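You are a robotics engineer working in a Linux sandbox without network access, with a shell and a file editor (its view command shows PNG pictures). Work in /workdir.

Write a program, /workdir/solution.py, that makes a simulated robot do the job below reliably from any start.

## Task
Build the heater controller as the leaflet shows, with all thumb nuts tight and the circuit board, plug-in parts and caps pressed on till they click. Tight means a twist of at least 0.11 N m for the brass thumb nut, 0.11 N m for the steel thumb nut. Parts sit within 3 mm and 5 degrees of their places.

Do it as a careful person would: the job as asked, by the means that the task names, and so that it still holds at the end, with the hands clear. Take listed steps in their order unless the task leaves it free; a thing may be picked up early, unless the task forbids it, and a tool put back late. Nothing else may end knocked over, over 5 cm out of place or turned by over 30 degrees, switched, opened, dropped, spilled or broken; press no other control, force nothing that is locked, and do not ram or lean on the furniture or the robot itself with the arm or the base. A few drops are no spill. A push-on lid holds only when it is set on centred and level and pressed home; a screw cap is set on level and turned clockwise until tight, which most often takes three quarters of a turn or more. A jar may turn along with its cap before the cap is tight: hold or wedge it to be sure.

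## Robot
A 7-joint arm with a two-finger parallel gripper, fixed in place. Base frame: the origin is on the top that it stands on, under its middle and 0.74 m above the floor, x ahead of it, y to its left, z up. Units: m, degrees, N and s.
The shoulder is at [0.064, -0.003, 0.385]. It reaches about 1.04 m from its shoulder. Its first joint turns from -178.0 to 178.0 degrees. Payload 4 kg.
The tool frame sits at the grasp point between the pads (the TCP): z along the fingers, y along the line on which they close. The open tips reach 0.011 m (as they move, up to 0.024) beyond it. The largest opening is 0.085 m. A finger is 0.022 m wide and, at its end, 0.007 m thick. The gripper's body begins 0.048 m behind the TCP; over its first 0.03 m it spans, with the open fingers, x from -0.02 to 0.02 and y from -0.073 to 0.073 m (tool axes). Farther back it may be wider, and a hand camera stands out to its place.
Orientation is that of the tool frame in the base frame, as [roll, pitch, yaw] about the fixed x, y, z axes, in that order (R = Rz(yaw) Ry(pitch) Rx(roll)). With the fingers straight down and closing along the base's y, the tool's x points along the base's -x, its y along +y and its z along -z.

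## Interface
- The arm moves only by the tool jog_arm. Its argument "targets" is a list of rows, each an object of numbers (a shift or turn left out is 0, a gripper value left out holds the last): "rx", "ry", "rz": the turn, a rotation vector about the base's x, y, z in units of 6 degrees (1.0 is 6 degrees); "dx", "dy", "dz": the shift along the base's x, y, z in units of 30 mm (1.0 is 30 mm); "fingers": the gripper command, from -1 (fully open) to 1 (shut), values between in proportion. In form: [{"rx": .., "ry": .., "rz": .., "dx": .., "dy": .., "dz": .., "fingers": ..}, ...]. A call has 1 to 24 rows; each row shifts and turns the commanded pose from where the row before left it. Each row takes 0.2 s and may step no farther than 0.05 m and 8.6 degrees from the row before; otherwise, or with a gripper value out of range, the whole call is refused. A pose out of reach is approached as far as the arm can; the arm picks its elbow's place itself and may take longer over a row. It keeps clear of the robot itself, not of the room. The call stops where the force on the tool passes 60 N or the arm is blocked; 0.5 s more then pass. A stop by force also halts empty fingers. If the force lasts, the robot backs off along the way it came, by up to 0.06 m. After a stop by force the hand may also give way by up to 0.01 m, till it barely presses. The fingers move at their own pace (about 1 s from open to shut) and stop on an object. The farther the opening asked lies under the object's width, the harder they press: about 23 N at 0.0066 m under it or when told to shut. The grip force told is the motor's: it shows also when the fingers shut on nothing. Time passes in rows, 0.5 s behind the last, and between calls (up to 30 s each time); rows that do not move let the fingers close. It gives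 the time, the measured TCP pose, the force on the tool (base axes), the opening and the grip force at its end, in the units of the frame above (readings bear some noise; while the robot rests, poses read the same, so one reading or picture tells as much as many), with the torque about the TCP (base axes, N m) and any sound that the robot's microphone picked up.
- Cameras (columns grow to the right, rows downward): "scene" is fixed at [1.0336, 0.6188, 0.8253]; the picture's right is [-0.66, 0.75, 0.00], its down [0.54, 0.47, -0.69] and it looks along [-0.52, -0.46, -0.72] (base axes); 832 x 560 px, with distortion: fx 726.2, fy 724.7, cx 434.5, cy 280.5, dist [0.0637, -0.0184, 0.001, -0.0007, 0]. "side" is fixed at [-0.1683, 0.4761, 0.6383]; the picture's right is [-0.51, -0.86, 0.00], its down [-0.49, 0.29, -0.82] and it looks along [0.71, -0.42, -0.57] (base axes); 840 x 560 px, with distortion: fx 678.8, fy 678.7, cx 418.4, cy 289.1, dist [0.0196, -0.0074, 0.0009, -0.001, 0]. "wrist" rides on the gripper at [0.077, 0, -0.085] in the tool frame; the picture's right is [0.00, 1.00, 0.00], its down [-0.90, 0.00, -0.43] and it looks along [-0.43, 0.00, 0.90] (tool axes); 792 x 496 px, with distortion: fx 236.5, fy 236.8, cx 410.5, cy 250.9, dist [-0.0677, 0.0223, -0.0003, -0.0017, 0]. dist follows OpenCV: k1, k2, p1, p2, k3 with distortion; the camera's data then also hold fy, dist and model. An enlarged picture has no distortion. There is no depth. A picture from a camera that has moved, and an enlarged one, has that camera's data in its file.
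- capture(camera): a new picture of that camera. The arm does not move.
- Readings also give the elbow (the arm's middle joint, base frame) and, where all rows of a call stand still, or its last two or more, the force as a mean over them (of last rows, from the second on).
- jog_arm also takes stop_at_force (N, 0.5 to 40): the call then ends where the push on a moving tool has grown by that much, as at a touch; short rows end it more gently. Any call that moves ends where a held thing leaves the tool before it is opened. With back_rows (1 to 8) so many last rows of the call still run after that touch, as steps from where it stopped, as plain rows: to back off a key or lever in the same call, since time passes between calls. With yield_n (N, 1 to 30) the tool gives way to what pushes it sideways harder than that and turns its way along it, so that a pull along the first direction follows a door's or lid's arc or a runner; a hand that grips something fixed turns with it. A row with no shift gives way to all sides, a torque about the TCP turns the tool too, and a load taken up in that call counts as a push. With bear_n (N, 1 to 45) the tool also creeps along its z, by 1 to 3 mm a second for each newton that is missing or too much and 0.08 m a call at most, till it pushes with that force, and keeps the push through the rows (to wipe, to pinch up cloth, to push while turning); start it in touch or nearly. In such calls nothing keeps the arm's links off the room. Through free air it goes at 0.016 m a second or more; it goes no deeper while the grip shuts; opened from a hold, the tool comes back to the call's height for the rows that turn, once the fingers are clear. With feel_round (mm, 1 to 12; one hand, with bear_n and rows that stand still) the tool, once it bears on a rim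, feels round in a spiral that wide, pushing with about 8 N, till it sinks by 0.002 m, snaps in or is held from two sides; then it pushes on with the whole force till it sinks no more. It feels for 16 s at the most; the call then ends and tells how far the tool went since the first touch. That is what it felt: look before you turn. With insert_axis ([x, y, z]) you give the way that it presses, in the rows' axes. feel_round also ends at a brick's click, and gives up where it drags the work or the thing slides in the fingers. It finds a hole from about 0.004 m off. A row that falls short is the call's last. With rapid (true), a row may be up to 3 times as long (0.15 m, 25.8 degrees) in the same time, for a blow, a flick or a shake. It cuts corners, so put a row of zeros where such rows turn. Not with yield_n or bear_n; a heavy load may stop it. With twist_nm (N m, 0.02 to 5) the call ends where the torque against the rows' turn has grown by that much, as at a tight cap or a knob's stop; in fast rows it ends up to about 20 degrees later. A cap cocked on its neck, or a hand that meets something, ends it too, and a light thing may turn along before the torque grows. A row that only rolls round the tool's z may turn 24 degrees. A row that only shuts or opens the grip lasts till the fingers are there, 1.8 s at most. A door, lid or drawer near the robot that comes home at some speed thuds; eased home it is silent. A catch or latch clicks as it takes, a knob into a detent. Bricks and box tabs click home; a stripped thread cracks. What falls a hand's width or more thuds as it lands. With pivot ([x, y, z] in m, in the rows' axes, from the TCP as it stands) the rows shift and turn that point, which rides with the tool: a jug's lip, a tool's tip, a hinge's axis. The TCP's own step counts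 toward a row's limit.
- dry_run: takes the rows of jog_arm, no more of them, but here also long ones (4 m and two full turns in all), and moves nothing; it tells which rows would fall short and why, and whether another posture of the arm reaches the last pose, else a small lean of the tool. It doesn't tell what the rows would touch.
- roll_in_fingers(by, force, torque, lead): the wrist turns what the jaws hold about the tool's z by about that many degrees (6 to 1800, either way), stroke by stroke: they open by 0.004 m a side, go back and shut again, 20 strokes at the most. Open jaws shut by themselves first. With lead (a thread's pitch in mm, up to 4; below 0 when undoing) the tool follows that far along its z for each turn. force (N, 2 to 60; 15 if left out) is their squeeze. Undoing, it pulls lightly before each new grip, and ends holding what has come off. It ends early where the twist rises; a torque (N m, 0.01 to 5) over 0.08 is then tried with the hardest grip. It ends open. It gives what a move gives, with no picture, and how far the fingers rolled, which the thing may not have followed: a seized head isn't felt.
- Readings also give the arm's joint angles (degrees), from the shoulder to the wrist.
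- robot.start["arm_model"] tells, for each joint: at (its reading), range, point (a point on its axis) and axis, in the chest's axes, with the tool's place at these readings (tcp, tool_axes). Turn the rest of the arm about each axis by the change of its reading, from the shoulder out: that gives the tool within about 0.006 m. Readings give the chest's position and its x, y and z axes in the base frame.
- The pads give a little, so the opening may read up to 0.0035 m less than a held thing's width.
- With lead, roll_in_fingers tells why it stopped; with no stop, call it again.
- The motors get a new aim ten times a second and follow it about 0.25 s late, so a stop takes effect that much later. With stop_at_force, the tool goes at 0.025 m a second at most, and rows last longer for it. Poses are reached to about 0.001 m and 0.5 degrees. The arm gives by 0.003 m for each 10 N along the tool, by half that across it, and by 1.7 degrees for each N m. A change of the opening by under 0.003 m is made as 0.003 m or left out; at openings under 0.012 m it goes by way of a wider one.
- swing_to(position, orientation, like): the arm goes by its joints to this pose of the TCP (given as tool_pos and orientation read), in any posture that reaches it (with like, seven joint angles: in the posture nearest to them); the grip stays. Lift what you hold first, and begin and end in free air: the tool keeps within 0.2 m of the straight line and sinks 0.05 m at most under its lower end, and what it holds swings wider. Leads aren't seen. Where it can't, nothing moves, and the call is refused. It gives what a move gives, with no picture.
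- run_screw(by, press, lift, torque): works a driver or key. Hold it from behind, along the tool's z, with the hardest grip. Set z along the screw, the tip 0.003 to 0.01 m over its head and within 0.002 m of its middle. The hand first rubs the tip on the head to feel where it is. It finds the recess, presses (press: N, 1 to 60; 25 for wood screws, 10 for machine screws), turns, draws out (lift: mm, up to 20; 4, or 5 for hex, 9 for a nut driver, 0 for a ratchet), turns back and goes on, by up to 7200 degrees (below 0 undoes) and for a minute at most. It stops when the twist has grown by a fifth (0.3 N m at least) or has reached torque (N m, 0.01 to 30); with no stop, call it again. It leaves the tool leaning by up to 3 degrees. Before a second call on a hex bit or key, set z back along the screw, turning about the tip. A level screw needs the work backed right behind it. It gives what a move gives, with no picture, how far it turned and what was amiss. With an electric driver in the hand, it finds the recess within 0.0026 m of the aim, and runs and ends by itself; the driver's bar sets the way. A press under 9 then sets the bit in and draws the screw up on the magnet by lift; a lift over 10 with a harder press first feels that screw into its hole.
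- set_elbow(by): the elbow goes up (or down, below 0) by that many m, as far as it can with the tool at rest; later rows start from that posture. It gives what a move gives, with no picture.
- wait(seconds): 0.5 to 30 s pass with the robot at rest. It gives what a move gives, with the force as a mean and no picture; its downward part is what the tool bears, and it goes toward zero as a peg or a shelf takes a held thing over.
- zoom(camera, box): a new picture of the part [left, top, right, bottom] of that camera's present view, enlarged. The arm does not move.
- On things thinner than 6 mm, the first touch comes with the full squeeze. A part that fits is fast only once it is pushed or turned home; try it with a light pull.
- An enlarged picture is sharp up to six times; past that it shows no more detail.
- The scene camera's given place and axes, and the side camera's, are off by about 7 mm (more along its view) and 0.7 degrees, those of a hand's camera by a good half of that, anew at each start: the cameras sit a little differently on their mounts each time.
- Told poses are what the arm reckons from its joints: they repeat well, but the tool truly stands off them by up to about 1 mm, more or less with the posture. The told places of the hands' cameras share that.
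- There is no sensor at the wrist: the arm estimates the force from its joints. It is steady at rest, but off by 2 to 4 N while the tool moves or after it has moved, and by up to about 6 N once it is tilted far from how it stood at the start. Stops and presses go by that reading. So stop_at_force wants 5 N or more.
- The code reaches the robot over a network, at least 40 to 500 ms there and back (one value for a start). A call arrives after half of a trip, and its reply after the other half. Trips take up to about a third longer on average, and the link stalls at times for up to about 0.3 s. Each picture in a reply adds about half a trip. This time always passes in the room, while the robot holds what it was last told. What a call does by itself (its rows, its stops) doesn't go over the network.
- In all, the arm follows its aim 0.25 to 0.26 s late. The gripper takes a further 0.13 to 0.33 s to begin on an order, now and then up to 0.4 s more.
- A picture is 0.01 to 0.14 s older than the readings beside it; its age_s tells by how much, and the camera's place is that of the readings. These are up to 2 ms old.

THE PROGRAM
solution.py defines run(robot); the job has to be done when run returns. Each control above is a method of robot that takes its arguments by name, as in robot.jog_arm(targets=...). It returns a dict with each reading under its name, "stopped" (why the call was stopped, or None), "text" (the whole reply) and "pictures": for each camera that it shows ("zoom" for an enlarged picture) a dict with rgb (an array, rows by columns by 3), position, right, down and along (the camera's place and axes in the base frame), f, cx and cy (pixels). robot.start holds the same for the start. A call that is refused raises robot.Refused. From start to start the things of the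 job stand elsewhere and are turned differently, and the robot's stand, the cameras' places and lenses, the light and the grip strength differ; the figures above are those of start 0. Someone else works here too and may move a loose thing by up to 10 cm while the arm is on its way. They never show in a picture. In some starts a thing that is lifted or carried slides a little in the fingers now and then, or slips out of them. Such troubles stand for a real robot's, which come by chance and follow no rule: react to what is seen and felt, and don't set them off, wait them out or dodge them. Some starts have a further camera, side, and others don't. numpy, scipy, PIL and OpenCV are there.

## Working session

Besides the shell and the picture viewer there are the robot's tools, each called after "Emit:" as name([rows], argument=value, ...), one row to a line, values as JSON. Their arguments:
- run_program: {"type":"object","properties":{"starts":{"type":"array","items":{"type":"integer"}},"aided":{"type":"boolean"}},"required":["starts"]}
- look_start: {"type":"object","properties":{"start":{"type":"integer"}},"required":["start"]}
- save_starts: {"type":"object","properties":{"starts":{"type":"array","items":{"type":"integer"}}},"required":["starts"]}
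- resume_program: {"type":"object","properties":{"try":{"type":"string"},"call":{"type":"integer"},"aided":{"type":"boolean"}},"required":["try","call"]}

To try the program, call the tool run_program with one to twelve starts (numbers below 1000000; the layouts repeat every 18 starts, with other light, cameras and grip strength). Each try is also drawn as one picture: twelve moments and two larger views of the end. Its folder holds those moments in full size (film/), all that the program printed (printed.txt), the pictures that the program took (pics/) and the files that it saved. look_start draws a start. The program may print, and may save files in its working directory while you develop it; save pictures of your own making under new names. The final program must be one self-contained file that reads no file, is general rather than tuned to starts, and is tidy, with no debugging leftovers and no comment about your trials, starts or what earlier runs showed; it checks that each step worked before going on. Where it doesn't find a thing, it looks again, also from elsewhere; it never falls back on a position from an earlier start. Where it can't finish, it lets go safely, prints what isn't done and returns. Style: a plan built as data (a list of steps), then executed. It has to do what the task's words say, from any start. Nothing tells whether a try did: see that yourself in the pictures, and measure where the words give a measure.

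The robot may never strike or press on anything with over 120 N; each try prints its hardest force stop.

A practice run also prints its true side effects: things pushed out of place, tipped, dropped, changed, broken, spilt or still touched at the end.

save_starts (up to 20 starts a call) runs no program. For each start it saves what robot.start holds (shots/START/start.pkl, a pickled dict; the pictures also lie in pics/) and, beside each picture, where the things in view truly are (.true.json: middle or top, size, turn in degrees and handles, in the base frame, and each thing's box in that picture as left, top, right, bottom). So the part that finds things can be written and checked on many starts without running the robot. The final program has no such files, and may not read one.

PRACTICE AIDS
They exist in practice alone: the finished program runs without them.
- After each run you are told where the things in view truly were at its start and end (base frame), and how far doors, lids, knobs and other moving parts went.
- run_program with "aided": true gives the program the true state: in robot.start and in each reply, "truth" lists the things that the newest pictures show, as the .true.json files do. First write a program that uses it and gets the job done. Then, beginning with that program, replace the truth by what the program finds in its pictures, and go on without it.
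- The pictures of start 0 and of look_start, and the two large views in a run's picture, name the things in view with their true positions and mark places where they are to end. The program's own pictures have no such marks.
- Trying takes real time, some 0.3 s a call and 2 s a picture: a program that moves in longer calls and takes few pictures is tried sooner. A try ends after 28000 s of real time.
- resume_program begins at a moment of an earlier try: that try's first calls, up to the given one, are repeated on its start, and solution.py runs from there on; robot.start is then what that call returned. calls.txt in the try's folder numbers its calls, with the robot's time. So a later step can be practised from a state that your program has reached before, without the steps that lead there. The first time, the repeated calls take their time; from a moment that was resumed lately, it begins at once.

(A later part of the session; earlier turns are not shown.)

```bash
cd /workdir; cat src/60_grasps.py src/80_plan.py
```

```text
# --------------------------------------------------------------------------------- choosing a grasp

APPROACH = 0.045
SPARE = 0.7 * MM            # the least gap that is planned between the hand and other things
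STEEP = -0.45               # the fingers' z in the base frame at which they slant too much to take a part


@dataclass(eq=False)
class Grasp:
    """Where the tool is in a part's frame while it holds the part."""
    pose: np.ndarray
    width: float
    cost: float = 0.0

    @property
    def tilt(self):
        """The angle between the fingers and the part's axis."""
        return 180 - lean(self.pose)

    @property
    def is_square(self):
        """Whether the fingers close along one of the part's axes."""
        return np.abs(self.pose[:3, 1]).max() > 0.995


@dataclass(eq=False)
class Access:
    """How the hand gets at a part in a grasp."""
    cost: float
    place: np.ndarray = None        # the part's pose
    angles: np.ndarray = None       # the joints before the hand goes in
    opening: float = OPEN


def grasp_at(pinch, tilt, tip=(0, 0, 0), cost=0.0):
    """The grasp with the fingers at this tilt and their tips at this point of the pinch."""
    return Grasp(pinch.pose @ shift(*tip) @ hand_down(0, tilt) @ shift(z=-tip_reach(pinch.width)), pinch.width, cost)


@cache
def variants(pinch, tilt):
    """The grasps of a pinch at one tilt, deeper and shallower and to either side, the firmest first."""
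    facing, (length, _, height) = hand_down(0, tilt)[:3, :3], np.ceil(pinch.patch.max(0) / MM / 2) * 2 + 6
    tips = lattice(np.arange(-length, length + 1, 2), [0], np.arange(-height, height + 1, 1.5)) * MM
    x, _, z = np.moveaxis((pinch.patch - tips[:, None]) @ facing, 2, 0)
    covered = ((np.abs(x) < 0.0105) & (z < -0.5 * MM) & (z > -0.03)).sum(1)
    costs = 30 * (1 - covered / covered.max()) + 0.7 * np.abs(tips @ facing[:, 0]) / MM
    useful = (covered > 0.25 * covered.max()) & (z.max(1) > -0.006)
    if pinch.bumps is not None:
        x, _, z = np.moveaxis((pinch.bumps - tips[:, None]) @ facing, 2, 0)
        useful &= ~((np.abs(x) < 0.013) & (z < 0.002) & (z > -0.04)).any(1)
    return [grasp_at(pinch, tilt, tips[k], costs[k]) for k in np.argsort(costs) if useful[k]]


class Planner:
    """Chooses grasps, and places to set parts down, that the arm can reach without touching anything."""

    def __init__(self, place):
        self.place, self.arm, self.reached = place, place.arm, {}

    def surroundings(self, part):
        """What the hand must keep clear of. To get at a panel's thin edges its tips may brush the bench."""
        bench = self.place.bench
        sunk = Body(bench.shape, shift(z=-0.0025 * part.kind.is_panel) @ bench.pose)
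        return self.place.obstacles(part, bench) + [sunk]

    def reluctance(self, tool):
        """A cost for bringing the hand much as it was brought in vain before."""
        return 25 * sum(np.linalg.norm(tool[:3, 3] - other[:3, 3]) < 0.01 and abs(tool[:3, 1] @ other[:3, 1]) > 0.9
                        for other in self.place.misses)

    @staticmethod
    def slant(tool):
        return 60 * abs(tool[2, 1]) + 0.008 * (180 - lean(tool)) ** 2

    def reach(self, tool):
        """What it costs the arm to go in to this pose and then up from it, and the posture to do it in."""
        key = np.round(tool * 300).astype(int).tobytes()
        if key not in self.reached:
            way = [tool @ shift(z=-APPROACH), tool, shift(z=0.05) @ tool, shift(z=0.09) @ tool]
            strain, angles = self.arm.posture(way) if tool[2, 2] < 0.1 else (np.inf, None)
            if angles is not None and clearance(self.arm.forearm_balls(angles), self.place.fixtures) < 0.015:
                strain = np.inf
            self.reached[key] = 0.4 * strain + self.slant(tool), angles
        return self.reached[key]

    @staticmethod
    def grazes(grasp, pose, obstacles):
        """A quick test of whether the finger tips would touch something."""
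        tips = lattice((-0.01, 0.01), (-grasp.width / 2 - 0.004, grasp.width / 2 + 0.004), [tip_reach(grasp.width) - MM], [MM])
        return clearance(moved(pose @ grasp.pose, tips), obstacles, MM) < SPARE

    def room(self, grasp, pose, obstacles, spare):
        """What it costs to fit the hand in at a part in this pose, and how wide to open the fingers there."""
        tool = pose @ grasp.pose
        shut = moved(tool, hand_balls(grasp.width))
        least = clearance(shut, obstacles, 0.004)
        ample = min(least - 0.15 * MM, 1.5 * MM)
        for margin, penalty, needed in ((0.012, 0, ample), (0.007, 3, ample), (0.004, 8, spare)) if least > spare else ():
            opening = np.clip(grasp.width + margin, 0.0125, OPEN)
            balls = hand_balls(opening)
            swept = [moved(tool @ shift(z=-back), balls) for back in (0, 0.015, 0.03, APPROACH)]
            gap = clearance(np.vstack(swept + [shut + (0, 0, up, 0) for up in (0.02, 0.045)]), obstacles, least)
            if gap > min(needed, ample):
                return penalty + 3 * (4 - gap / MM) + 6 * max(1.5 - gap / MM, 0), opening
        return np.inf, OPEN

    def best_grasp(self, part, pose, allowed, targets):
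        """The best grasp of the part at this pose that also suits one of the poses that targets gives for it.

        allowed gives a cost for a grasp. Gives (cost, grasp, access at the pose).
        """
        best, ways, here = (np.inf, None, None), [], self.surroundings(part)
        for pinch, tilt in itertools.product(part.kind.pinches, range(-180, 180, 5)):
            plain = grasp_at(pinch, tilt)
            if abs(tilt) <= pinch.most_tilt and (pose @ plain.pose)[2, 2] < STEEP:
                ways.append((allowed(plain) + self.slant(pose @ plain.pose), plain, pinch, tilt))
        for least, plain, pinch, tilt in sorted(ways, key=lambda way: way[0]):
            tool = pose @ plain.pose
            strain = self.reach(tool)[0] + self.reluctance(tool) if least < best[0] else np.inf
            for grasp in variants(pinch, tilt) if strain < np.inf else ():
                cost = allowed(grasp) + grasp.cost + strain
                ends = targets(grasp) if cost < best[0] and not self.grazes(grasp, pose, here) else []
                if not ends or cost + ends[0][0] + self.slant(ends[0][1] @ grasp.pose) >= best[0]:
                    continue
                tight, opening = self.room(grasp, pose, here, SPARE)
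                if cost + tight < best[0]:
                    cost += tight + self.best_access(part, grasp, ends, best[0] - cost - tight, plain).cost
                    if cost < best[0] and self.reach(pose @ grasp.pose)[0] < np.inf:
                        best = cost, grasp, Access(cost, pose, self.reach(pose @ grasp.pose)[1], opening)
        return best

    def best_access(self, part, grasp, targets, limit=np.inf, like=None):
        """The best of these poses, each with a cost, at which to set down a part that is held in this grasp."""
        best = Access(np.inf)
        for extra, pose in targets:
            tool, extra = pose @ (like or grasp).pose, extra + self.reluctance(pose @ grasp.pose)
            strain, angles = self.reach(tool) if extra < min(limit, best.cost) else (np.inf, None)
            if extra + strain < min(limit, best.cost):
                tight, opening = self.room(grasp, pose, self.surroundings(part), -SPARE if part.held else SPARE)
                best = min(best, Access(extra + strain + tight, pose, angles, opening), key=lambda access: access.cost)
        return best

    def free_spots(self, part):
        """Places on the mat that are clear all round and in easy reach, the best first. Panels lie lengthwise."""
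        place, others = self.place, self.place.obstacles(part, self.place.bench)
        end, radius, brink = (part.shape.half[0], 0.025, 0.35) if part.kind.is_panel else (0, part.shape.radius, 0.32)
        xs, ys = np.arange(end - brink, brink - end + MM, 0.015), np.arange(-0.1, 0.156, 0.015)
        spots = apply(place.bench.pose, lattice(xs, ys, [(MAT_TOP + 7) * MM]))
        free = np.min([gaps(spots + x * place.bench.pose[:3, 0], others) for x in np.linspace(-end, end, 7)], 0) - radius
        tall = gaps(spots + 0.04 * UP, [body for body in others if body.shape.half[2] > 0.02])
        span = np.linalg.norm(spots[:, :2] - self.arm.shoulder[:2], axis=1)
        merit = np.minimum(free, 0.035) + 0.3 * np.minimum(tall, 0.11) - 0.5 * np.maximum(abs(span - 0.5) - 0.13, 0)
        return spots[np.argsort(-merit + (free < 0.003))] - 7 * MM * UP

    def rest_at(self, part, grasp, spot, up, yaws):
        """Poses in which to let go of the part at the spot, with this direction of it up, each with a cost."""
        x = np.eye(3)[0] if up[2] or part.kind.is_panel else UP
        rest, lowest = frame(rotation=np.array([x, np.cross(up, x), up])), part.shape.lowest(up)
        fingers = moved(rest @ grasp.pose, hand_balls(grasp.width))
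        drop = max(0.0, 1.5 * MM + lowest - np.min(fingers[:, 2] - fingers[:, 3]))
        if drop > (0.2 if part.kind.symmetry and up[2] == 1 else 5) * MM:
            return []
        rest = shift(*-apply(rest, part.shape.middle)[:2], drop - lowest) @ rest
        return [(extra + 3 * drop / MM, shift(*spot) @ turn("z", yaw) @ rest) for extra, yaw in yaws]

    def upright_at(self, part, grasp, spot):
        yaws = self.place.outward(spot) - heading(grasp.pose)
        return self.rest_at(part, grasp, spot, UP, zip(0.5 * np.arange(len(yaws)), yaws))

    def lying_at(self, part, grasp, spot, yaws):
        up = -grasp.pose[:3, 2] * (1, 1, 0)
        if np.linalg.norm(up) < 0.5 or not part.kind.is_small:
            return []
        up = unit(up * (np.abs(up) == np.abs(up).max()) if part.kind.symmetry else up)
        return self.rest_at(part, grasp, spot, up, yaws)

    def open_sides(self, part, spot):
        """Directions from which the hand can come slanting at the spot, each with a cost."""
        sides = []
        for yaw in range(0, 360, 30):
            tool = shift(*spot + 0.012 * UP) @ hand_down(yaw + 180, 45) @ shift(z=-0.022)
            if clearance(moved(tool, hand_balls(0.03)), self.place.obstacles(part, self.place.bench)) > 0.01:
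                sides.append((self.reach(tool)[0], yaw))
        return sorted(side for side in sides if side[0] < np.inf)

    def on_end(self, part, seating):
        """Poses of a panel that stands on its end in an empty foot, each with the cost of seating it from there."""
        poses, loose = [], [other for other in self.place.parts if other in self.place.obstacles(part)]
        for feet in self.place.empty_feet(part):
            for x in np.unique(feet.shape.solids[:, 0]):
                stood = feet.pose @ shift(x, 0, part.shape.half[0]) @ turn("y", 90) @ shift(*-part.shape.middle)
                if gaps(apply(stood, part.shape.edges[:, :3]), loose).min() > 0.003:
                    costs = [min(self.best_grasp(part, stood @ flip, *seating)[0], 200) for flip in FLIPS]
                    known = part.oriented and part.kind.mark
                    poses += [(cost if known else np.mean(costs), stood @ flip) for cost, flip in zip(costs, FLIPS)]
        return sorted(poses, key=lambda each: each[0])

    def flat_at(self, part, grasp, spots):
        up, yaw = -grasp.pose[:3, 2] * (0, 1, 1), heading(self.place.bench.pose)
        return [each for rank, spot in enumerate(spots) if abs(up[1]) > 0.5
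                for each in self.rest_at(part, grasp, spot, unit(up), [(rank, yaw), (rank, yaw + 180)])]

    def aims(self, part, step, seats):
        """What may be done with the part, the most useful first: seat it, stand it up somewhere, lay it in the open.

        Each aim is a cost for a way to hold the part and a function that gives poses to let go of it in.
        """
        seating = (lambda grasp: 0.3 * grasp.tilt if step.suits(grasp) else np.inf,
                   lambda grasp: [(0.0, seat) for seat in seats])
        spot, *other_spots = self.free_spots(part)
        if part.kind.is_panel:
            stands = cache(lambda: self.on_end(part, seating))
            return [seating if part.oriented else (lambda grasp: np.inf, None),
                    (lambda grasp: 0 if grasp.is_square else np.inf, lambda grasp: stands()),
                    (lambda grasp: 0, lambda grasp: self.flat_at(part, grasp, [spot, *other_spots[1:30:3]]))]
        sides = self.open_sides(part, spot)
        return [seating, (lambda grasp: 0.1 * grasp.tilt, lambda grasp: self.upright_at(part, grasp, spot)),
                (lambda grasp: 0, lambda grasp: self.lying_at(part, grasp, spot, sides))]

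    def choose(self, part, aims):
        """The best grasp for the first of the aims that has one: (grasp, access), or None."""
        for aim in aims:
            _, grasp, access = min((self.best_grasp(part, pose, *aim) for pose in part.guises), key=lambda way: way[0])
            if grasp:
                return grasp, access
        return None

    def pulls(self, part):
        """The shifts along the bench that are free for a part, those that take it most into the open first."""
        place, found = self.place, []
        rim = apply(part.pose, part.shape.edges[::3, :3]) + 0.002 * UP
        least = min(gaps(rim, place.obstacles(part)).min(), 0) - MM
        for yaw in range(0, 360, 15):
            for length in np.arange(0.005, 0.08, 0.005):
                pull = length * turn("z", yaw)[:3, 0]
                if gaps(rim + pull, place.obstacles(part)).min() < least or place.to_brink(part.middle + pull) < 0.008:
                    break
                openness = np.minimum(gaps(rim + pull, place.obstacles(part, place.bench)), 0.025).mean()
                found.append((0.03 * length - openness, pull))
        return [pull for _, pull in sorted(found, key=lambda each: each[0])]

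    def way_out(self, part):
        """How to drag a hemmed-in part with the shut fingers: the tool's pose on top of it, its joints and the pull."""
        others, column = self.surroundings(part), part.middle + np.arange(0.03, -0.005, -0.5 * MM)[:, None] * UP
        top = column[np.argmax(gaps(column, [part]) < 0)]
        for pull, tilt, yaw in itertools.product(self.pulls(part)[:30], (0, 20, -20), self.place.outward(top)):
            tool = shift(*top) @ hand_down(yaw, tilt) @ shift(z=-tip_reach(0) - 0.011 * np.sin(np.radians(abs(tilt))))
            swept = np.vstack([moved(shift(*step) @ tool, hand_balls(0)) for step in (0.03 * UP, 0 * UP, pull / 2, pull)])
            if clearance(swept, others) > SPARE and self.reach(tool)[0] < np.inf:
                return tool, self.reach(tool)[1], pull
        raise Trouble(f"there is no way to take the {part.name}")


# ---------------------------------------------------------------------------------------- the plan

@dataclass
class Step:
    """One part, where it goes and how it is made fast there."""
    part: str
    seat: tuple                     # x, y, z in mm and the yaw, in the frame of what it goes onto
    entry: float                    # how high over its seat it first meets what takes it, mm
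    play: float                     # how near it has to be brought over the seat, mm
    fastening: str = "lay"          # lay, press or screw
    most_tilt: float = 41           # how far the fingers may slant against its axis, degrees
    onto: str = "chassis"

    def suits(self, grasp):
        centred = np.linalg.norm(grasp.pose[:2, 3]) < 1.6 * MM
        return grasp.tilt < self.most_tilt and (centred or self.fastening != "screw")

    def seats(self, receiver):
        """The poses in which the part sits rightly."""
        first = receiver.pose @ shift(*np.array(self.seat[:3]) * MM) @ turn("z", self.seat[3])
        return [first @ turn("z", yaw) for yaw in np.arange(0, 360, 360 / (KINDS[self.part].symmetry or 12))]

    def nearest_seat(self, receiver, pose):
        """The seat that is turned most like this pose, in the receiver's frame."""
        return inverse(receiver.pose) @ min(self.seats(receiver), key=lambda seat: apart(seat, pose)[1])


PLAN = [
    Step("heat sink", (50, 0, 0, 0), STUD_TOP, 0.9),
    Step("relay", (50, 0, 12, 0), STUD_TOP - 12, 0.9),
    *[Step("brass nut", (x, y, 32.2, 0), STUD_TOP - 32.2, 0.7, "screw", 4) for x, y in STUDS],
    Step("circuit board", (*BOARD_MIDDLE, STANDOFF_TOP, 0), PEG_TOP - STANDOFF_TOP, 0.7, "press", 16),
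    *[Step(f"{colour} plug", (x, 0, 3.95, 0), 7, 0.4, "press", 11, "circuit board") for colour, x in SOCKETS.items()],
    Step("silver panel", (0, 60.04, 0, 0), POST_TOP, 0.45),
    Step("black panel", (0, -60.04, 0, 0), POST_TOP, 0.45),
    *[Step("vent panel", (x, 0, 0, 90), POST_TOP, 0.45) for x in (90.04, -90.04)],
    Step("lid", (0, 0, POST_TOP, 0), SHAFT_TOP - POST_TOP, 0.7),
    *[Step("steel nut", (x, y, POST_TOP + 2.5, 0), LID_STUD_TOP - POST_TOP - 2.5, 0.7, "screw", 4) for x, y in LID_STUDS],
    *[Step(f"{colour} cap", (x, y, 54.4, 0), SHAFT_TOP - 54.4, 0.6, "press", 11) for colour, (x, y) in SHAFTS.items()],
]


def run(robot):
    place = Workplace(robot, [step.part for step in PLAN])
    fitter = Fitter(place)
    try:
        place.find_chassis()
        place.calibrate()
        place.survey()
        for step, part in zip(PLAN, place.parts):
            if not part.seated and not fitter.fit_part(part, step):
                break
    except Trouble as trouble:
        print(f"Trouble: {trouble}.")
    fitter.withdraw()
    missing = [part.name for part in place.parts if not part.seated]
    print(f"Not done: {', '.join(missing)}." if missing else "The heater controller is built.")
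```

```bash
cd /workdir; cat src/70_skills.py
```

```text
# ------------------------------------------------------------------------------------ handling parts

CARRY_HEIGHT = 0.085        # of a carried part's underside over the chassis' plate
THREAD_PITCH = 0.8          # mm
ATTEMPTS = 10


class Fitter:
    """Takes parts up, carries them, fits them and checks them."""

    def __init__(self, place):
        self.place, self.hand, self.planner = place, place.hand, Planner(place)
        self.grasp = self.origin = None     # how the last part was held, and where it was taken from

    def take(self, part, grasp, access):
        """Closes the fingers on a part that lies at rest."""
        place, hand = self.place, self.hand
        hand.grip(access.opening)
        place.travel(part.pose @ grasp.pose @ shift(z=-APPROACH), access.angles)
        view, seen = hand.look(part.corners, 0.008), Body(part.shape, part.pose)
        if refine([view], seen, spread(1, 0.15, 0.3, 1), place.obstacles(part), 0.002) > 0.6 * part.score:
            part.pose = seen.pose
        elif part.doubted is None or np.linalg.norm(part.middle - part.doubted) > 0.002:
            part.doubted = part.middle
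            raise Trouble(f"the {part.name} is no longer where it was")
        goal = part.pose @ grasp.pose
        blocked = hand.move(goal @ shift(z=-0.022), 0.01) or hand.move(goal, 0.005, stop_at_force=12)
        if not blocked:
            hand.grip(0)
        if blocked or not max(grasp.width - 0.0045, MM) < hand.width < grasp.width + 0.003:
            place.misses.append(goal)
            self.let_go(part, access.opening)
            raise Trouble(f"the {part.name} was not gripped")
        x, _, z = (inverse(hand.tool) @ goal)[:3, 3]
        self.grasp, self.origin = replace(grasp), replace(access, place=part.pose)
        part.pose, part.held = shift(x, 0, z) @ inverse(grasp.pose), True

    def lift(self, part):
        """Raises the held part to where it can be carried, but never the chassis with it."""
        lowest = apply(self.hand.tool, part.corners)[:, 2].min()
        height = max(self.place.bench.pose[2, 3] + CARRY_HEIGHT - lowest, 0.025)
        if self.hand.rise(height, 0.005, stop_at_force=9) and self.still_held(part):
            self.let_go(part, self.origin.opening)
            raise Trouble(f"the {part.name} is stuck")

    def let_go(self, part, opening):
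        """Opens the fingers and draws them out."""
        hand = self.hand
        if part.held:
            part.pose, part.held = hand.tool @ part.pose, False
        if apart(hand.aim, hand.tool)[0] > 0.002:
            hand.move(shift(z=hand.tool[2, 3] - hand.aim[2, 3] - MM) @ hand.aim, 0.004)
        hand.grip(opening)
        hand.move(hand.aim @ shift(z=-APPROACH), 0.012)

    def still_held(self, part):
        """Whether the part is in the fingers; if it has slipped out, it is taken to lie right below."""
        if part.held and self.hand.width < max(self.grasp.width - 0.0045, MM):
            part.pose, part.held = self.hand.tool @ part.pose, False
            part.pose[2, 3] = self.place.level + part.kind.perch_height - part.shape.lowest(part.pose[2, :3])
        return part.held

    def see_held(self, part, overviews=(), leeway=0.5 * MM):
        """Measures how the part sits in the fingers, and tells if it showed. Past leeway, it has slid or swung."""
        if not self.still_held(part):
            raise Trouble(f"the {part.name} has slipped out")
        hand, before, firm = self.hand, part.pose, np.r_[np.array([1.0, 0.2, 0.3]) * MM, np.radians([0.5, 2.0, 0.5])]
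        views = [hand.look(apply(hand.tool, part.corners), 0.012), *overviews]
        score = refine(views, part, firm, [], 0.002)
        pivot = shift(z=tip_reach(hand.width) - 0.007)
        swung = [pivot @ turn("y", angle) @ inverse(pivot) @ before for angle in np.r_[-40:-10:2, -10:10, 10:41:2]]
        slides = np.arange(-10, 16, 0.25)[:, None] * MM * unit(-hand.tool[2, :3] * (1, 0, 1))
        slides = np.vstack([slides, lattice(np.arange(-8, 8.1, 0.8), [0], np.arange(-8, 12, 0.8)) * MM])
        found = search(views, part.shape, swung, slides, 0.5 * MM, held=True)[:4]
        bodies = [Body(part.shape, pose, held=True) for _, pose in found]
        scores = [refine(views, body, firm / 2, [], 0.001) for body in bodies]
        if not overviews:       # a lone view tells little of the distance along its line of sight
            sight = unit(part.middle - hand.mount[:3, 3])
            scores = [each - 15 * abs((body.middle - part.middle) @ sight) for each, body in zip(scores, bodies)]
        if max(scores) > score + (0.06 if apart(part.pose, before)[0] < leeway else 0.0):
            score, part.pose = max(scores), bodies[int(np.argmax(scores))].pose
        if match(views[:1], part)[0] < 0.3:
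            part.pose = before
            return False
        part.score, self.grasp.pose = max(score, 0.5), inverse(part.pose)
        return True

    def hover(self, access, grasp, height):
        """Brings the hand that high over where it holds a part in this grasp at this place."""
        place, tool = self.place, access.place @ grasp.pose
        goal = shift(z=height) @ tool
        angles = place.arm.refine(goal, access.angles)
        if angles is None or not place.arm.within_limits(angles):
            angles = place.arm.posture([goal, tool])[1]
        try:
            place.travel(goal, angles)
        except NoWay:
            place.misses.append(tool)
            raise

    def set_down(self, part, access):
        """Leaves the held part on the bench. If it meets something too high up, tries a little to either side."""
        hand = self.hand
        self.hover(access, self.grasp, 0.04)
        self.see_held(part)
        for aside in (0, 0, 1.5, -1.5, 3, -3, 4.5, -4.5, 0):
            goal = access.place @ shift(y=aside * MM) @ self.grasp.pose
            hand.move(shift(z=0.02) @ goal, 0.012)
            hand.move(shift(z=-0.7 * MM) @ goal, 0.003, stop_at_force=7)
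            if hand.tool[2, 3] < goal[2, 3] + 0.007 or not self.still_held(part):
                break
        self.let_go(part, access.opening)

    def first_access(self, part, aims):
        """The first of the aims that can be met with the part as it is held: (rank, access)."""
        for rank, (allowed, targets) in enumerate(aims):
            if allowed(self.grasp) < np.inf:
                access = self.planner.best_access(part, self.grasp, targets(self.grasp))
                if access.cost < np.inf:
                    return rank, access
        return len(aims), self.origin

    def drag(self, part):
        """Draws a part that the fingers can't get round into the open, by pressing lightly on its top."""
        hand, (tool, angles, pull) = self.hand, self.planner.way_out(part)
        hand.grip(0)
        self.hover(Access(0.0, tool, angles), Grasp(IDENTITY, 0.0), 0.03)
        hand.rise(-0.045, 0.003, stop_at_force=6)
        hand.move(shift(*pull) @ hand.aim, 0.004, bear_n=6)
        hand.rise(0.03)
        part.pose = shift(*pull) @ part.pose

    def pick_up(self, part, step, seats):
        """Finds the part and takes it for the most useful aim that can be met. Gives the aims."""
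        place, planner = self.place, self.planner
        for _ in range(4):
            place.locate(part)
            if part.kind.is_panel and not (part.oriented and min(map(lean, part.guises)) < 15):
                place.measure_feet(part)
            aims = planner.aims(part, step, seats)
            if choice := planner.choose(part, aims):
                part.pose = choice[1].place
                self.take(part, *choice)
                self.lift(part)
                self.see_held(part, leeway=1.3 * MM)
                return aims
            if not place.check_neighbours(part):
                self.drag(part)
        raise Trouble(f"there is no way to take the {part.name}")

    def fetch(self, part, step, seats):
        """Gets the part into the hand in a grasp that suits its seat, regrasping as needed."""
        for _ in range(5):
            aims = self.planner.aims(part, step, seats) if part.held else self.pick_up(part, step, seats)
            rank, access = self.first_access(part, aims)
            if rank == 0:
                return access
            self.set_down(part, access)
        raise Trouble(f"the {part.name} won't come upright")

    def align(self, part, step, receiver, access):
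        """Brings the held part just over its seat, by pictures that show both, and notes the seat as seen."""
        place, hand = self.place, self.hand
        relative, views = step.nearest_seat(receiver, access.place), []
        for count in range(5):
            around = apply(receiver.pose @ relative, part.shape.corners)
            views.append(hand.look(np.vstack([around, around + step.entry * MM * UP]), 0.03))
            overviews = hand.watch(np.vstack([place.chassis.corners, apply(hand.tool, part.corners)]))
            if count == 0:
                place.follow_chassis(overviews)
                if apart(receiver.pose @ relative, access.place)[0] > 0.006:
                    raise Trouble("the chassis has been moved")
            seen = place.sighted(receiver, views, part)
            for view in overviews:
                view.camera = seen @ inverse(receiver.pose) @ view.camera
            if not self.see_held(part, overviews):
                raise Trouble(f"the {part.name} can't be made out in the fingers")
            access.place = seen @ relative
            goal = shift(z=(step.entry + 2.5) * MM) @ access.place @ self.grasp.pose
            corners = apply(part.pose, part.shape.corners[:8])
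            miss = apply(goal, corners) - apply(hand.tool, corners)
            if count == 4 or np.linalg.norm(miss[:, :2], axis=1).max() < step.play * MM and miss[:, 2].min() > -0.002:
                break
            if count == 0 and miss[:, 2].mean() < -0.006:
                hand.move(goal, 0.008)
            else:
                error = difference(goal, hand.tool)
                hand.move(nudged(hand.aim, error * (0.75 if np.abs(miss).max() < 0.0015 else 1)), 0.004)

    def put_in(self, part, step, receiver, access):
        """Lowers the held part into its seat, or as far as it goes onto its thread."""
        hand, rim = self.hand, (step.entry - 2.5) * MM

        def height():
            return (hand.tool @ part.pose)[2, 3] - access.place[2, 3] if self.still_held(part) else 0.0

        self.hover(access, self.grasp, (step.entry + 22) * MM)
        for attempt in range(4):
            self.align(part, step, receiver, access)
            hand.heard = ""
            hand.rise(-height() - 0.003, 0.004, stop_at_force=7)
            if attempt and height() > rim:
                hand.feel(12, 2)
            if step.fastening == "press" and not hand.clicked and self.still_held(part):
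                hand.rise(-height() - 0.013, 0.002, stop_at_force=22)
                if not hand.clicked:
                    self.see_held(part)
            elif step.fastening == "lay" and 0.0025 < height() < rim:
                hand.rise(-height() - 0.005, 0.004, stop_at_force=12)
            if not self.still_held(part):
                raise Trouble(f"the {part.name} has slipped out")
            if hand.clicked or height() < (rim / 2 if step.fastening == "lay" else rim):
                return
            if hand.move(shift(z=(step.entry + 5) * MM) @ access.place @ self.grasp.pose, 0.005, stop_at_force=9):
                return
        raise Trouble(f"the {part.name} does not go in")

    def push(self, part, access, force):
        """Presses on the middle of a part with the shut fingers."""
        hand = self.hand
        top = frame((0, 0, part.shape.corners[:, 2].max()), self.grasp.pose[:3, :3]) @ shift(z=-tip_reach(0))
        over = max(part.pose[2, 3] - access.place[2, 3], 0) + 0.015
        hand.grip(0)
        self.hover(access, Grasp(top, 0.0), over)
        hand.rise(-over - 0.02, 0.003, stop_at_force=force)
        hand.move(shift(z=over + 0.03) @ access.place @ top, 0.012)

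    def lay(self, part, access):
        """Lets go of the part, or eases it down if it has been let go of too high."""
        if part.held:
            self.let_go(part, access.opening)
        else:
            self.push(part, access, 12)
        return True

    def press(self, part, access):
        """Lets go and, if the part hasn't clicked yet, pushes it home. Tells if it clicked."""
        if part.held:
            self.let_go(part, access.opening)
        if not self.hand.clicked:
            self.push(part, access, 38)
        return self.hand.clicked

    def screw(self, part, access):
        """Runs a nut down its stud and tightens it, then once more and harder. Tells if it got tight."""
        hand, stops = self.hand, 0
        if not part.held:
            self.take(part, self.grasp, access)
        for _ in range(7):
            stopped = hand.do("roll_in_fingers", by=900, force=15 + 10 * stops, torque=0.14 + 0.06 * stops, lead=THREAD_PITCH)
            stops = stops + 1 if "twist" in (stopped or "") else 0
            if stops == 2 or hand.width < 0.01:
                break
            centred = access.place[:3, 3] + (self.grasp.pose[2, 3] + MM) * UP
            hand.move(frame(centred, hand.aim[:3, :3]), 0.002, stop_at_force=8)
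        self.let_go(part, access.opening)
        return stops == 2

    def check(self, part, step, receiver, access):
        """Looks at the part from two sides and tells whether it sits in its seat."""
        place, hand, relative = self.place, self.hand, step.nearest_seat(receiver, access.place)
        part.pose = access.place
        views = [hand.look(part.corners, 0.025)]
        with suppress(NoWay):
            place.travel(*place.vantage(part, views))
            views.append(hand.look(part.corners, 0.025))
        place.follow_chassis(hand.watch(place.chassis.corners))
        part.pose, others = receiver.pose @ relative, place.obstacles(part)
        seat = place.sighted(receiver, views, part) @ relative
        shifts = grid(0.0015, 0.0005, np.arange(-1.5, step.entry + 6, 0.5) * MM)
        part.pose = search(views, part.shape, [seat], shifts, 0.0005, others, points=200)[0][1]
        part.score = refine(views, part, spread(0.7, 1, 1, 1), others, 0.001)
        miss, angle = difference(part.pose, seat)[:3], apart(part.pose, seat)[1]
        access.place = receiver.pose @ relative
        part.pose = access.place @ inverse(seat) @ part.pose
        part.started = part.score > 0.45 and miss[2] < (step.entry - 1.5) * MM
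        return part.score > 0.45 and np.hypot(*miss[:2]) < 0.0035 and abs(miss[2]) < 0.002 and angle < 4

    def recover(self, part, afresh):
        """Gets the hand back into free air after a trouble; to begin afresh, puts the part back where it was."""
        with suppress(Trouble):
            if not self.still_held(part):
                self.hand.rise(0.03)
                return
            self.lift(part)
            if afresh:
                self.set_down(part, self.origin)

    def fit_part(self, part, step):
        """Does one step of the plan and tells whether it worked."""
        receiver = next((other for other in self.place.parts if other.name == step.onto), self.place.chassis)
        fasten, access = {"lay": self.lay, "press": self.press, "screw": self.screw}[step.fastening], None
        for attempt in range(ATTEMPTS):
            try:
                if not part.started:
                    access = self.fetch(part, step, step.seats(receiver))
                    self.put_in(part, step, receiver, access)
                part.started = False
                fast = fasten(part, access)
                if not self.check(part, step, receiver, access):
                    raise Trouble(f"the {part.name} does not sit right")
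                if not fast:
                    raise Trouble(f"the {part.name} is not fast yet")
                part.seated = True
                return True
            except Trouble as trouble:
                print(f"Trouble: {trouble}.")
                self.recover(part, afresh=attempt % 2 == 1)
        return False

    def withdraw(self):
        """Puts down whatever is still in the fingers and takes the hand clear."""
        part = self.place.held
        with suppress(Trouble):
            if part and self.still_held(part):
                self.set_down(part, self.origin)
        with suppress(Trouble):
            if part and self.still_held(part):
                self.hand.rise(self.place.level - self.hand.tool[2, 3], 0.005, stop_at_force=6)
                self.let_go(part, self.origin.opening)
            self.hand.rise(0.08)
```

```bash
cd /workdir; cat src/40_arm.py; cat src/10_geometry.py
```

```text
# ----------------------------------------------------------------------------------------- the arm

class Arm:
    """The arm's kinematics, from the model that the robot tells. Joint angles are in radians."""

    def __init__(self, start):
        model, chest = start["arm_model"], frame(start["chest position"], np.transpose(start["chest axes"]))
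        self.rest, self.limits = np.radians(model["at"]), np.radians(model["range"])
        self.points, self.axes = apply(chest, model["point"]), unit(np.array(model["axis"]) @ chest[:3, :3].T)
        self.tool = chest @ frame(model["tcp"], Rotation.from_matrix(np.transpose(model["tool_axes"])).as_matrix())
        self.skews = np.cross(np.eye(3), self.axes[:, None])
        self.shoulder = np.r_[self.points[0, :2], self.points[1, 2]]
        self.links = np.linalg.norm(np.diff(np.vstack([self.points[1::2], self.tool[:3, 3]]), axis=0), axis=1)

    def forward(self, angles):
        """The tool's pose, and each joint's point and axis."""
        change = (angles - self.rest)[:, None, None]
        turns = np.eye(3) + np.sin(change) * self.skews + (1 - np.cos(change)) * self.skews @ self.skews
        rotation, offset, points, axes = np.eye(3), np.zeros(3), np.zeros((7, 3)), np.zeros((7, 3))
        for k in range(7):
            points[k], axes[k] = rotation @ self.points[k] + offset, rotation @ self.axes[k]
            rotation = rotation @ turns[k]
            offset = points[k] - rotation @ self.points[k]
        return frame(offset, rotation) @ self.tool, points, axes

    def refine(self, pose, angles):
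        """Joint angles near the given ones that reach the pose, or None."""
        for _ in range(12):
            tool, points, axes = self.forward(angles)
            miss = np.r_[pose[:3, 3] - tool[:3, 3], 0.3 * cv2.Rodrigues(pose[:3, :3] @ tool[:3, :3].T)[0].ravel()]
            if np.linalg.norm(miss) < 0.3 * MM:
                return angles
            jacobian = np.vstack([np.cross(axes, tool[:3, 3] - points).T, 0.3 * axes.T])
            angles = angles + jacobian.T @ np.linalg.solve(jacobian @ jacobian.T + 1e-5 * np.eye(6), miss)
        return None

    def solutions(self, pose, swivel):
        """The postures that reach the pose with the elbow swivelled that many degrees from straight up."""
        upper, lower, hand = self.links
        to_wrist = pose[:3, 3] - hand * pose[:3, 2] - self.shoulder
        span = np.linalg.norm(to_wrist)
        bend = (span ** 2 - upper ** 2 - lower ** 2) / (2 * upper * lower)
        if abs(bend) > 1:
            return
        along = to_wrist / span
        up = Rotation.from_rotvec(along * np.radians(swivel)).apply(unit(UP - along[2] * along))
        share = (upper + lower * bend) / span
        to_elbow, across = share * along + np.sqrt(1 - share ** 2) * up, np.cross(up, along)
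        upper_arm = np.column_stack([np.cross(across, to_elbow), across, to_elbow])
        forearm = upper_arm @ turn("y", np.degrees(np.arccos(bend)))[:3, :3]
        seed = np.r_[self.zyz(upper_arm) * (1, 1, -1), np.arccos(bend),
                     self.zyz(forearm.T @ pose[:3, :3] * (-1, -1, 1)) * (-1, 1, -1)]
        angles = self.refine(pose, seed)
        if angles is not None:
            flipped = angles * (1, 1, 1, 1, 1, -1, 1) + np.array([0, 0, 0, 0, 1, 0, 1]) * np.pi
            yield from (np.radians(wrapped(np.degrees(each))) for each in (angles, flipped))

    @staticmethod
    def zyz(rotation):
        return np.array([np.arctan2(rotation[1, 2], rotation[0, 2]), np.arccos(np.clip(rotation[2, 2], -1, 1)),
                         np.arctan2(rotation[2, 1], -rotation[2, 0])])

    def room(self, angles):
        """How many degrees each joint is from its limit."""
        return np.degrees(np.minimum(angles - self.limits[:, 0], self.limits[:, 1] - angles))

    def within_limits(self, angles):
        return self.room(angles).min() > 3 and np.degrees(angles[3]) > 16

    def strain(self, angles):
        """How awkward a posture is: near a joint's limit, stretched out or with a straight wrist."""
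        elbow, roll, wrist = np.degrees(np.abs(angles[3:6]))
        if not self.within_limits(angles) or wrist < 6:
            return np.inf
        return np.sum(np.maximum(20 - self.room(angles), 0)) + max(35 - elbow, 0) + 2 * max(20 - wrist, 0) + 0.1 * roll

    def posture(self, poses):
        """The easiest posture at the first pose from which the arm can go on through the others: (strain, angles)."""
        best = np.inf, None
        for swivel in (0, -20, 20, -40, 40):
            if best[0] < abs(swivel) / 2:
                break
            for first in self.solutions(poses[0], swivel):
                angles, worst = first, self.strain(first)
                for pose in poses[1:]:
                    angles = self.refine(pose, angles) if worst < np.inf else None
                    worst = np.inf if angles is None else max(worst, self.strain(angles))
                if worst + abs(swivel) / 2 < best[0]:
                    best = worst + abs(swivel) / 2, first
        return best

    def forearm_balls(self, angles):
        points = self.forward(angles)[1]
        return np.column_stack([np.linspace(points[3], points[5], 6), np.full(6, 0.05)])


def moved(pose, balls):
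    return np.column_stack([apply(pose, balls[:, :3]), balls[:, 3]])


def clearance(balls, bodies, enough=0.03):
    """The least gap between the balls and the bodies, counted up to enough."""
    centre = balls[:, :3].mean(0)
    extent = np.max(np.linalg.norm(balls[:, :3] - centre, axis=1) + balls[:, 3])
    for body in bodies:
        rotation, origin = body.pose[:3, :3], body.pose[:3, 3]
        if max(np.abs((centre - origin) @ rotation - body.shape.middle) - body.shape.half) > extent + enough:
            continue
        local = (balls[:, :3] - origin) @ rotation
        near = np.all(np.abs(local - body.shape.middle) < body.shape.half + balls[:, 3:] + enough, axis=1)
        if near.any():
            enough = min(enough, np.min(body.shape.distance(local[near]) - balls[near, 3]))
    return enough


class Trouble(Exception):
    """A step went wrong in a way that another attempt may mend."""


class NoWay(Trouble):
    """The arm can't get there, or the robot has refused to."""


class Hand:
    """The robot's controls in metres and poses, with its latest readings.

    tool is where the hand is measured to be, aim is where it was last sent, and outlooks are the fixed cameras' poses.
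    """

    def __init__(self, robot):
        self.robot, self.mount, self.lenses = robot, MOUNT, robot.start["pictures"]
        self.outlooks = {name: View(lens).camera for name, lens in self.lenses.items() if name != "wrist"}
        self.reply, self.tool, self.aim, self.heard = None, None, None, ""
        self._read(robot.start)

    def _read(self, reply, aim=None):
        rotation = Rotation.from_euler("xyz", reply["orientation"], degrees=True)
        self.reply, self.tool = reply, frame(reply["tool_pos"], rotation.as_matrix())
        followed = aim is not None and not reply["stopped"] and apart(aim, self.tool)[0] < 0.02
        self.aim = aim if followed else self.tool
        self.heard += f"{reply.get('heard') or ''} "

    @property
    def angles(self):
        return np.radians(self.reply["joint angles"])

    @property
    def width(self):
        return float(np.clip(self.reply["width"], 0, OPEN))

    @property
    def clicked(self):
        return "snap" in self.heard or "click" in self.heard

    def do(self, control, aim=None, **arguments):
        """Calls a control and tells why it stopped, if it did."""
        try:
            self._read(getattr(self.robot, control)(**arguments), aim)
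        except self.robot.Refused as refusal:
            raise NoWay(f"{control} was refused: {refusal}") from refusal
        return self.reply["stopped"]

    def move(self, goal, stride=0.025, **options):
        """Goes straight to the goal, in rows no longer than stride."""
        distance, angle = apart(goal, self.aim)
        count = min(int(max(distance / stride, angle / 6)) + 1, 24)
        step = difference(goal, self.aim) / count * np.repeat([1 / 0.03, np.degrees(1) / 6], 3)
        row = dict(zip(("dx", "dy", "dz", "rx", "ry", "rz"), step.tolist()))
        return self.do("jog_arm", goal, targets=[row] * count, **options)

    def rise(self, height, stride=0.025, **options):
        return self.move(shift(z=height) @ self.aim, stride, **options)

    def swing(self, goal, angles):
        orientation = Rotation.from_matrix(goal[:3, :3]).as_euler("xyz", degrees=True)
        return self.do("swing_to", goal, position=goal[:3, 3].tolist(), orientation=orientation.tolist(),
                       like=np.degrees(angles).tolist())

    def grip(self, opening):
        self.do("jog_arm", self.aim, targets=[{"fingers": float(np.clip(1 - 2 * opening / OPEN, -1, 1))}])

    def feel(self, force, radius):
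        """Bears down on a rim and feels round for the hole."""
        return self.do("jog_arm", targets=[{}] * 4, bear_n=force, feel_round=radius, insert_axis=[0, 0, -1])

    def zoom(self, name, camera, points, margin):
        """A picture of the named camera, enlarged to show these points with a margin round them."""
        lens, local = self.lenses[name], apply(inverse(camera), points)
        local[:, 2] = np.maximum(local[:, 2], 0.02)
        local[:, :2] = np.clip(local[:, :2], -2 * local[:, 2:], 2 * local[:, 2:])
        size = np.array(lens["rgb"].shape[1::-1])
        matrix = np.array([[lens["f"], 0, lens["cx"]], [0, lens["f"], lens["cy"]], [0, 0, 1]])
        pixels = cv2.projectPoints(local, np.zeros(3), np.zeros(3), matrix, lens.get("dist"))[0][:, 0]
        border = margin * lens["f"] / local[:, 2:]
        low, high = np.maximum((pixels - border).min(0), 0), np.minimum((pixels + border).max(0), size)
        half = size / 2 * np.clip(np.max((high - low) / size), 1 / 6, 0.9)
        middle = np.clip((low + high) / 2, half, size - half)
        box = np.round(np.r_[middle - half, middle + half]).astype(int).tolist()
        return self.robot.zoom(camera=name, box=box)["pictures"]["zoom"]

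    def look(self, points=None, margin=0.01):
        """A view of the hand camera: of these points, or all that it shows."""
        if points is None:
            return View(self.robot.capture(camera="wrist")["pictures"]["wrist"]).on_hand(self.mount, self.width)
        view = View(self.zoom("wrist", self.tool @ self.mount, points, margin)).on_hand(self.mount, self.width)
        self.tool = view.tool
        return view

    def watch(self, points, margin=0.01):
        """A view of these points from each fixed camera."""
        return [View(self.zoom(name, camera, points, margin)).placed(camera, self.tool, self.width)
                for name, camera in self.outlooks.items()]
"""Builds the heater controller that the leaflet shows.

Things are found by fitting their known edges to pictures of the hand camera. Grasps are chosen by a
small planner that checks reach and clearance. Lengths are in metres unless they are marked with MM.
"""
import itertools
from contextlib import suppress
from dataclasses import dataclass, replace
from functools import cache, cached_property

import cv2
import numpy as np
from scipy.optimize import least_squares
from scipy.spatial.transform import Rotation

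MM = 1e-3
UP = np.array([0.0, 0.0, 1.0])
IDENTITY = np.eye(4)


# ------------------------------------------------------------------------------------------ frames

def frame(position=(0, 0, 0), rotation=None):
    pose = IDENTITY.copy()
    pose[:3, 3] = position
    if rotation is not None:
        pose[:3, :3] = rotation
    return pose


def shift(x=0.0, y=0.0, z=0.0):
    return frame((x, y, z))


def turn(axis, degrees):
    """A turn about the frame's x, y or z."""
    i, j = {"x": (1, 2), "y": (2, 0), "z": (0, 1)}[axis]
    c, s = np.cos(np.radians(degrees)), np.sin(np.radians(degrees))
    pose = IDENTITY.copy()
    pose[i, i], pose[i, j], pose[j, i], pose[j, j] = c, -s, s, c
    return pose


def inverse(pose):
    return frame(-pose[:3, :3].T @ pose[:3, 3], pose[:3, :3].T)


def apply(pose, points):
    return np.asarray(points) @ pose[:3, :3].T + pose[:3, 3]


def unit(vectors):
    return vectors / np.maximum(np.linalg.norm(vectors, axis=-1, keepdims=True), 1e-12)


def lattice(*axes):
    return np.array(list(itertools.product(*axes)), float)


def nudged(pose, step):
    """The pose shifted by step[:3] and turned about its own origin by step[3:], in the outer axes."""
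    return frame(pose[:3, 3] + step[:3], cv2.Rodrigues(np.array(step[3:], float))[0] @ pose[:3, :3])


def difference(pose, other):
    """The step that nudges other to pose."""
    spin = Rotation.from_matrix(pose[:3, :3] @ other[:3, :3].T).as_rotvec()
    return np.r_[pose[:3, 3] - other[:3, 3], spin]


def apart(pose, other):
    """Distance and angle (degrees) between two poses."""
    step = difference(pose, other)
    return np.linalg.norm(step[:3]), np.degrees(np.linalg.norm(step[3:]))


def heading(pose):
    return np.degrees(np.arctan2(pose[1, 0], pose[0, 0]))


def lean(pose):
    return np.degrees(np.arccos(np.clip(pose[2, 2], -1, 1)))


def wrapped(degrees):
    return (degrees + 180.0) % 360.0 - 180.0


def hand_down(yaw, tilt=0.0):
    """Fingers down with the camera on the side of yaw; a positive tilt raises the camera's side."""
    return turn("z", yaw) @ turn("y", -tilt) @ turn("x", 180)


# ------------------------------------------------------------------------------------------ shapes

class Shape:
    """Edges (for seeing) and solids (for hiding and clearance) of a rigid thing, drawn in millimetres."""

    def __init__(self, pitch):
        self.pitch = pitch
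        self.edges = np.zeros((0, 13))    # point, direction, the two faces' normals, rounding
        self.solids = np.zeros((0, 7))    # centre, half sizes, 1 for an upright cylinder

    def _add(self, points, direction, normal, other, rounding=0.0):
        columns = [np.broadcast_to(c, points.shape) for c in (points * MM, direction, normal, other)]
        self.edges = np.vstack([self.edges, np.hstack(columns + [np.full((len(points), 1), rounding * MM)])])

    def line(self, a, b, normal, other=None, rounding=0.0):
        a, b = np.array(a, float), np.array(b, float)
        count = max(2, round(np.linalg.norm(b - a) / self.pitch))
        along = (np.arange(count)[:, None] + 1.0) / (count + 1)
        self._add(a + along * (b - a), unit(b - a), normal, normal if other is None else other, rounding)
        return self

    def ring(self, x, y, z, diameter, facing=1, rim=False):
        count = max(12, round(np.pi * diameter / self.pitch))
        angle = np.arange(count) * 2 * np.pi / count
        out = np.column_stack([np.cos(angle), np.sin(angle), 0 * angle])
        self._add(out * diameter / 2 + (x, y, z), np.cross(UP, out), facing * UP, out if rim else facing * UP)
        return self

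    def patch(self, x, y, z, length, width):
        corners = [(x + i * length / 2, y + j * width / 2, z) for i, j in ((-1, -1), (1, -1), (1, 1), (-1, 1))]
        for a, b in zip(corners, corners[1:] + corners[:1]):
            self.line(a, b, UP)
        return self

    def solid(self, x, y, low, high, length, width, cylinder=False):
        row = np.array([x, y, (low + high) / 2, length / 2, width / 2, (high - low) / 2]) * MM
        self.solids = np.vstack([self.solids, np.r_[row, cylinder]])
        return self

    def box(self, x, y, low, high, length, width, rounding=0.0, foot=True):
        centre = np.array([x, y, (low + high) / 2])
        half = np.array([length, width, high - low]) / 2 - rounding
        for axis, i, j in itertools.product(range(3), (-1, 1), (-1, 1)):
            along, normal, other = np.roll(np.eye(3), -axis, axis=0) * [[1], [i], [j]]
            if foot or min(normal[2], other[2]) >= 0:
                middle = centre + half * (normal + other)
                self.line(middle - half * along, middle + half * along, normal, other, rounding)
        return self.solid(x, y, low, high, length, width)

    def cylinder(self, x, y, low, high, diameter, chamfer=0.0, foot=False):
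        self.ring(x, y, high, diameter - 2 * chamfer, rim=True)
        if foot:
            self.ring(x, y, low, diameter - 2 * chamfer, facing=-1, rim=True)
        for i, j in itertools.product((-1, 1), (-1, 1)):
            self.line((x, y, low + chamfer), (x, y, high - chamfer), (i, 0, 0), (0, j, 0), diameter / 2)
        return self.solid(x, y, low, high, diameter, diameter, cylinder=True)

    def joined(self, other):
        both = Shape(self.pitch)
        both.edges, both.solids = np.vstack([self.edges, other.edges]), np.vstack([self.solids, other.solids])
        return both

    def outline(self, eye):
        """Edge points, their directions and whether they face an eye at this place."""
        point, direction, normal, other = np.split(self.edges[:, :12], 4, axis=1)
        rounding = self.edges[:, 12]
        sight = unit(eye - point)
        a, b = np.sum(normal * sight, 1), np.sum(other * sight, 1)
        bulge = unit(normal * np.abs(b)[:, None] + other * np.abs(a)[:, None])
        facing = np.where(rounding > 0, a * b < 0, np.maximum(a, b) > 0.08)
        return point + rounding[:, None] * bulge, direction, facing

    def hides(self, points, eye, grown):
        """Whether the solids, grown by that much, stand between each point and the eye."""
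        half = np.maximum(self.solids[:, 3:6] + grown, 1e-5).T[:, :, None]
        origin = points.T[:, None] - self.solids.T[:3, :, None]
        ray = (eye - points).T[:, None] + 1e-12
        middle, reach = -origin / ray, half / np.abs(ray)
        near, far = np.maximum((middle - reach).max(0), 0), np.minimum((middle + reach).min(0), 1)
        closest = -np.sum(origin[:2] * ray[:2], 0) / np.sum(ray[:2] ** 2, 0)
        x, y = origin[:2] + np.minimum(np.maximum(closest, near), far) * ray[:2]
        return ((near < far) & ((self.solids[:, 6:] == 0) | (x * x + y * y < half[0] ** 2))).any(0)

    def distance(self, points):
        """Each point's distance from the nearest solid; below zero inside."""
        gap = np.abs(points[:, None] - self.solids[:, :3]) - self.solids[:, 3:6]
        round_ = self.solids[:, 6] > 0
        radial = np.linalg.norm(points[:, None, :2] - self.solids[round_, :2], axis=2)
        gap[:, round_, 0], gap[:, round_, 1] = radial - self.solids[round_, 3], -1.0
        return (np.linalg.norm(np.maximum(gap, 0), axis=2) + np.minimum(gap.max(2), 0)).min(1)

    def lowest(self, up):
        """How far the solids reach along this direction, at the least."""
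        flat = np.where(self.solids[:, 6] > 0, self.solids[:, 3] * np.hypot(*up[:2]), self.solids[:, 3:5] @ np.abs(up[:2]))
        return np.min(self.solids[:, :3] @ up - flat - self.solids[:, 5] * abs(up[2]))

    @cached_property
    def corners(self):
        signs = np.array(list(itertools.product((-1, 1), repeat=3)))
        return (self.solids[:, None, :3] + signs * self.solids[:, None, 3:6]).reshape(-1, 3)

    @cached_property
    def core(self):
        """Points well inside the first solid."""
        return self.solids[0, :3] + lattice(*[np.linspace(-0.6, 0.6, 5)] * 3) * self.solids[0, 3:6]

    @cached_property
    def middle(self):
        return (self.corners.min(0) + self.corners.max(0)) / 2

    @cached_property
    def half(self):
        return self.corners.max(0) - self.middle

    @cached_property
    def radius(self):
        return float(np.linalg.norm(self.half))
```

```bash
cd /workdir; cat dev/lib.py | head -150; ls runs | tail -20; cat dev/x_none.py
```

```text
import glob, pickle, sys, json, time
for f in sorted(glob.glob('/workdir/src/*.py')): exec(compile(open(f).read(),f,'exec'))
def _truth(s):
    out=[]
    for c in ('scene','side','wrist'):
        try: T=json.load(open(f'/workdir/shots/{s}/pics/000_{c}.true.json'))['things']
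        except FileNotFoundError: continue
        for t in T:
            if not any(t['name']==o['name'] and t['centre']==o['centre'] for o in out): out.append(t)
    return out
def matpose(s):
    lid=[t for t in _truth(s) if 'lid' in t['name']][0]; a=round(wrapped(lid['yaw']-180)/45)*45
    return shift(*lid['centre'][:2])@turn('z',a)@shift(-0.76,0.045)
def true_chassis(s): return matpose(s)@shift(0.522,-0.010,0.0177)
def start(s): return pickle.load(open(f'/workdir/shots/{s}/start.pkl','rb'))
def overlay(view,bodies,others=(),k=1):
    im=cv2.resize(view.rgb[:,:,::-1],None,fx=k,fy=k)
    for b in bodies:
        p,uv,n=view.edges(b,others)
        if not len(p): continue
        d,g=view.nearest_edges(uv,n,3)
        for (a,c),e,gg in zip(uv,d,g): cv2.circle(im,(int(round(k*(a+.5)-.5)),int(round(k*(c+.5)-.5))),1,(0,255,0) if gg and abs(e)<1.2 else (0,0,255),-1)
    return im
import os
def runviews(d,mount=None):
    ps=sorted((f for f in glob.glob(d+'/pics/*.png') if not os.path.basename(f).startswith('000_')),key=lambda f:int(os.path.basename(f).split('_')[0]))
    vs=sorted(glob.glob(d+'/v[0-9]*.pkl')); out={}
    assert len(ps)>=len(vs),(len(ps),len(vs))
    for a,b in zip(ps[len(ps)-len(vs):],vs): out[int(os.path.basename(b)[1:5])]=(a,b)
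    return out
def loadview(ab,mount=None):
    p=pickle.load(open(ab[1],'rb')); p['rgb']=cv2.imread(ab[0])[:,:,::-1]; w=min(p['width'] or 0,OPEN)
    if p.get('outlook') is not None: return View(p).placed(p['outlook'],p['tool'],w)
    return View(p).on_hand(p['mount'] if mount is None else mount,w)
SURV={0:'runs/006_start0',**{s:f'runs/007_start{s}' for s in (1,2,3,4,7,8,9,10,11,13,14,15)}}
def survey(s):
    ch,m=pickle.load(open(SURV[s]+'/cal.pkl','rb')); return ch,m,[loadview(x,m) for x in list(runviews(SURV[s]).values())[6:14]]
class Fake:
    def __init__(s,st):
        s.start=dict(st); s.start['pictures']={n:dict(q,rgb=np.zeros(q['rgb'],np.uint8)) for n,q in st['pictures'].items()}
def world(run,call):
    d=pickle.load(open(f'/workdir/runs/{run}/s{call:04d}.pkl','rb')); w=Workplace(Fake(d['start']),[s.part for s in PLAN])
    w.anchor(d.get('bench',d['chassis'])); w.chassis.pose=d['chassis']; w.hand.mount=d['mount']; w.hand.outlooks=d['outlooks']; w.gains=d['gains']
    for so,ed,p in d['feet']: sh=Shape(3); sh.solids,sh.edges=so,ed; w.fixtures.append(Body(sh,p)); w.feet+=w.fixtures[-1:]*(len(so)==4)
    for p,q in zip(w.parts,d['parts']): p.pose,p.held,p.seated,p.score=q[:4]
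    return w
def fmt(p): return f"[{p[0,3]*1e3:.1f} {p[1,3]*1e3:.1f} {p[2,3]*1e3:.1f} | {' '.join('%.1f'%x for x in Rotation.from_matrix(p[:3,:3]).as_euler('xyz',degrees=True))}]"
def unfmt(s):
    a=[float(x) for x in s.strip('[]').replace('|',' ').split()]; return frame(np.array(a[:3])*MM,Rotation.from_euler('xyz',a[3:],degrees=True).as_matrix())
import warnings; warnings.simplefilter('ignore')
022_start10
022_start11
022_start12
022_start13
022_start14
022_start15
022_start16
022_start17
022_start6
022_start7
022_start8
022_start9
023_start10
023_start11
023_start12
023_start13
023_start14
023_start15
023_start16
023_start17
```

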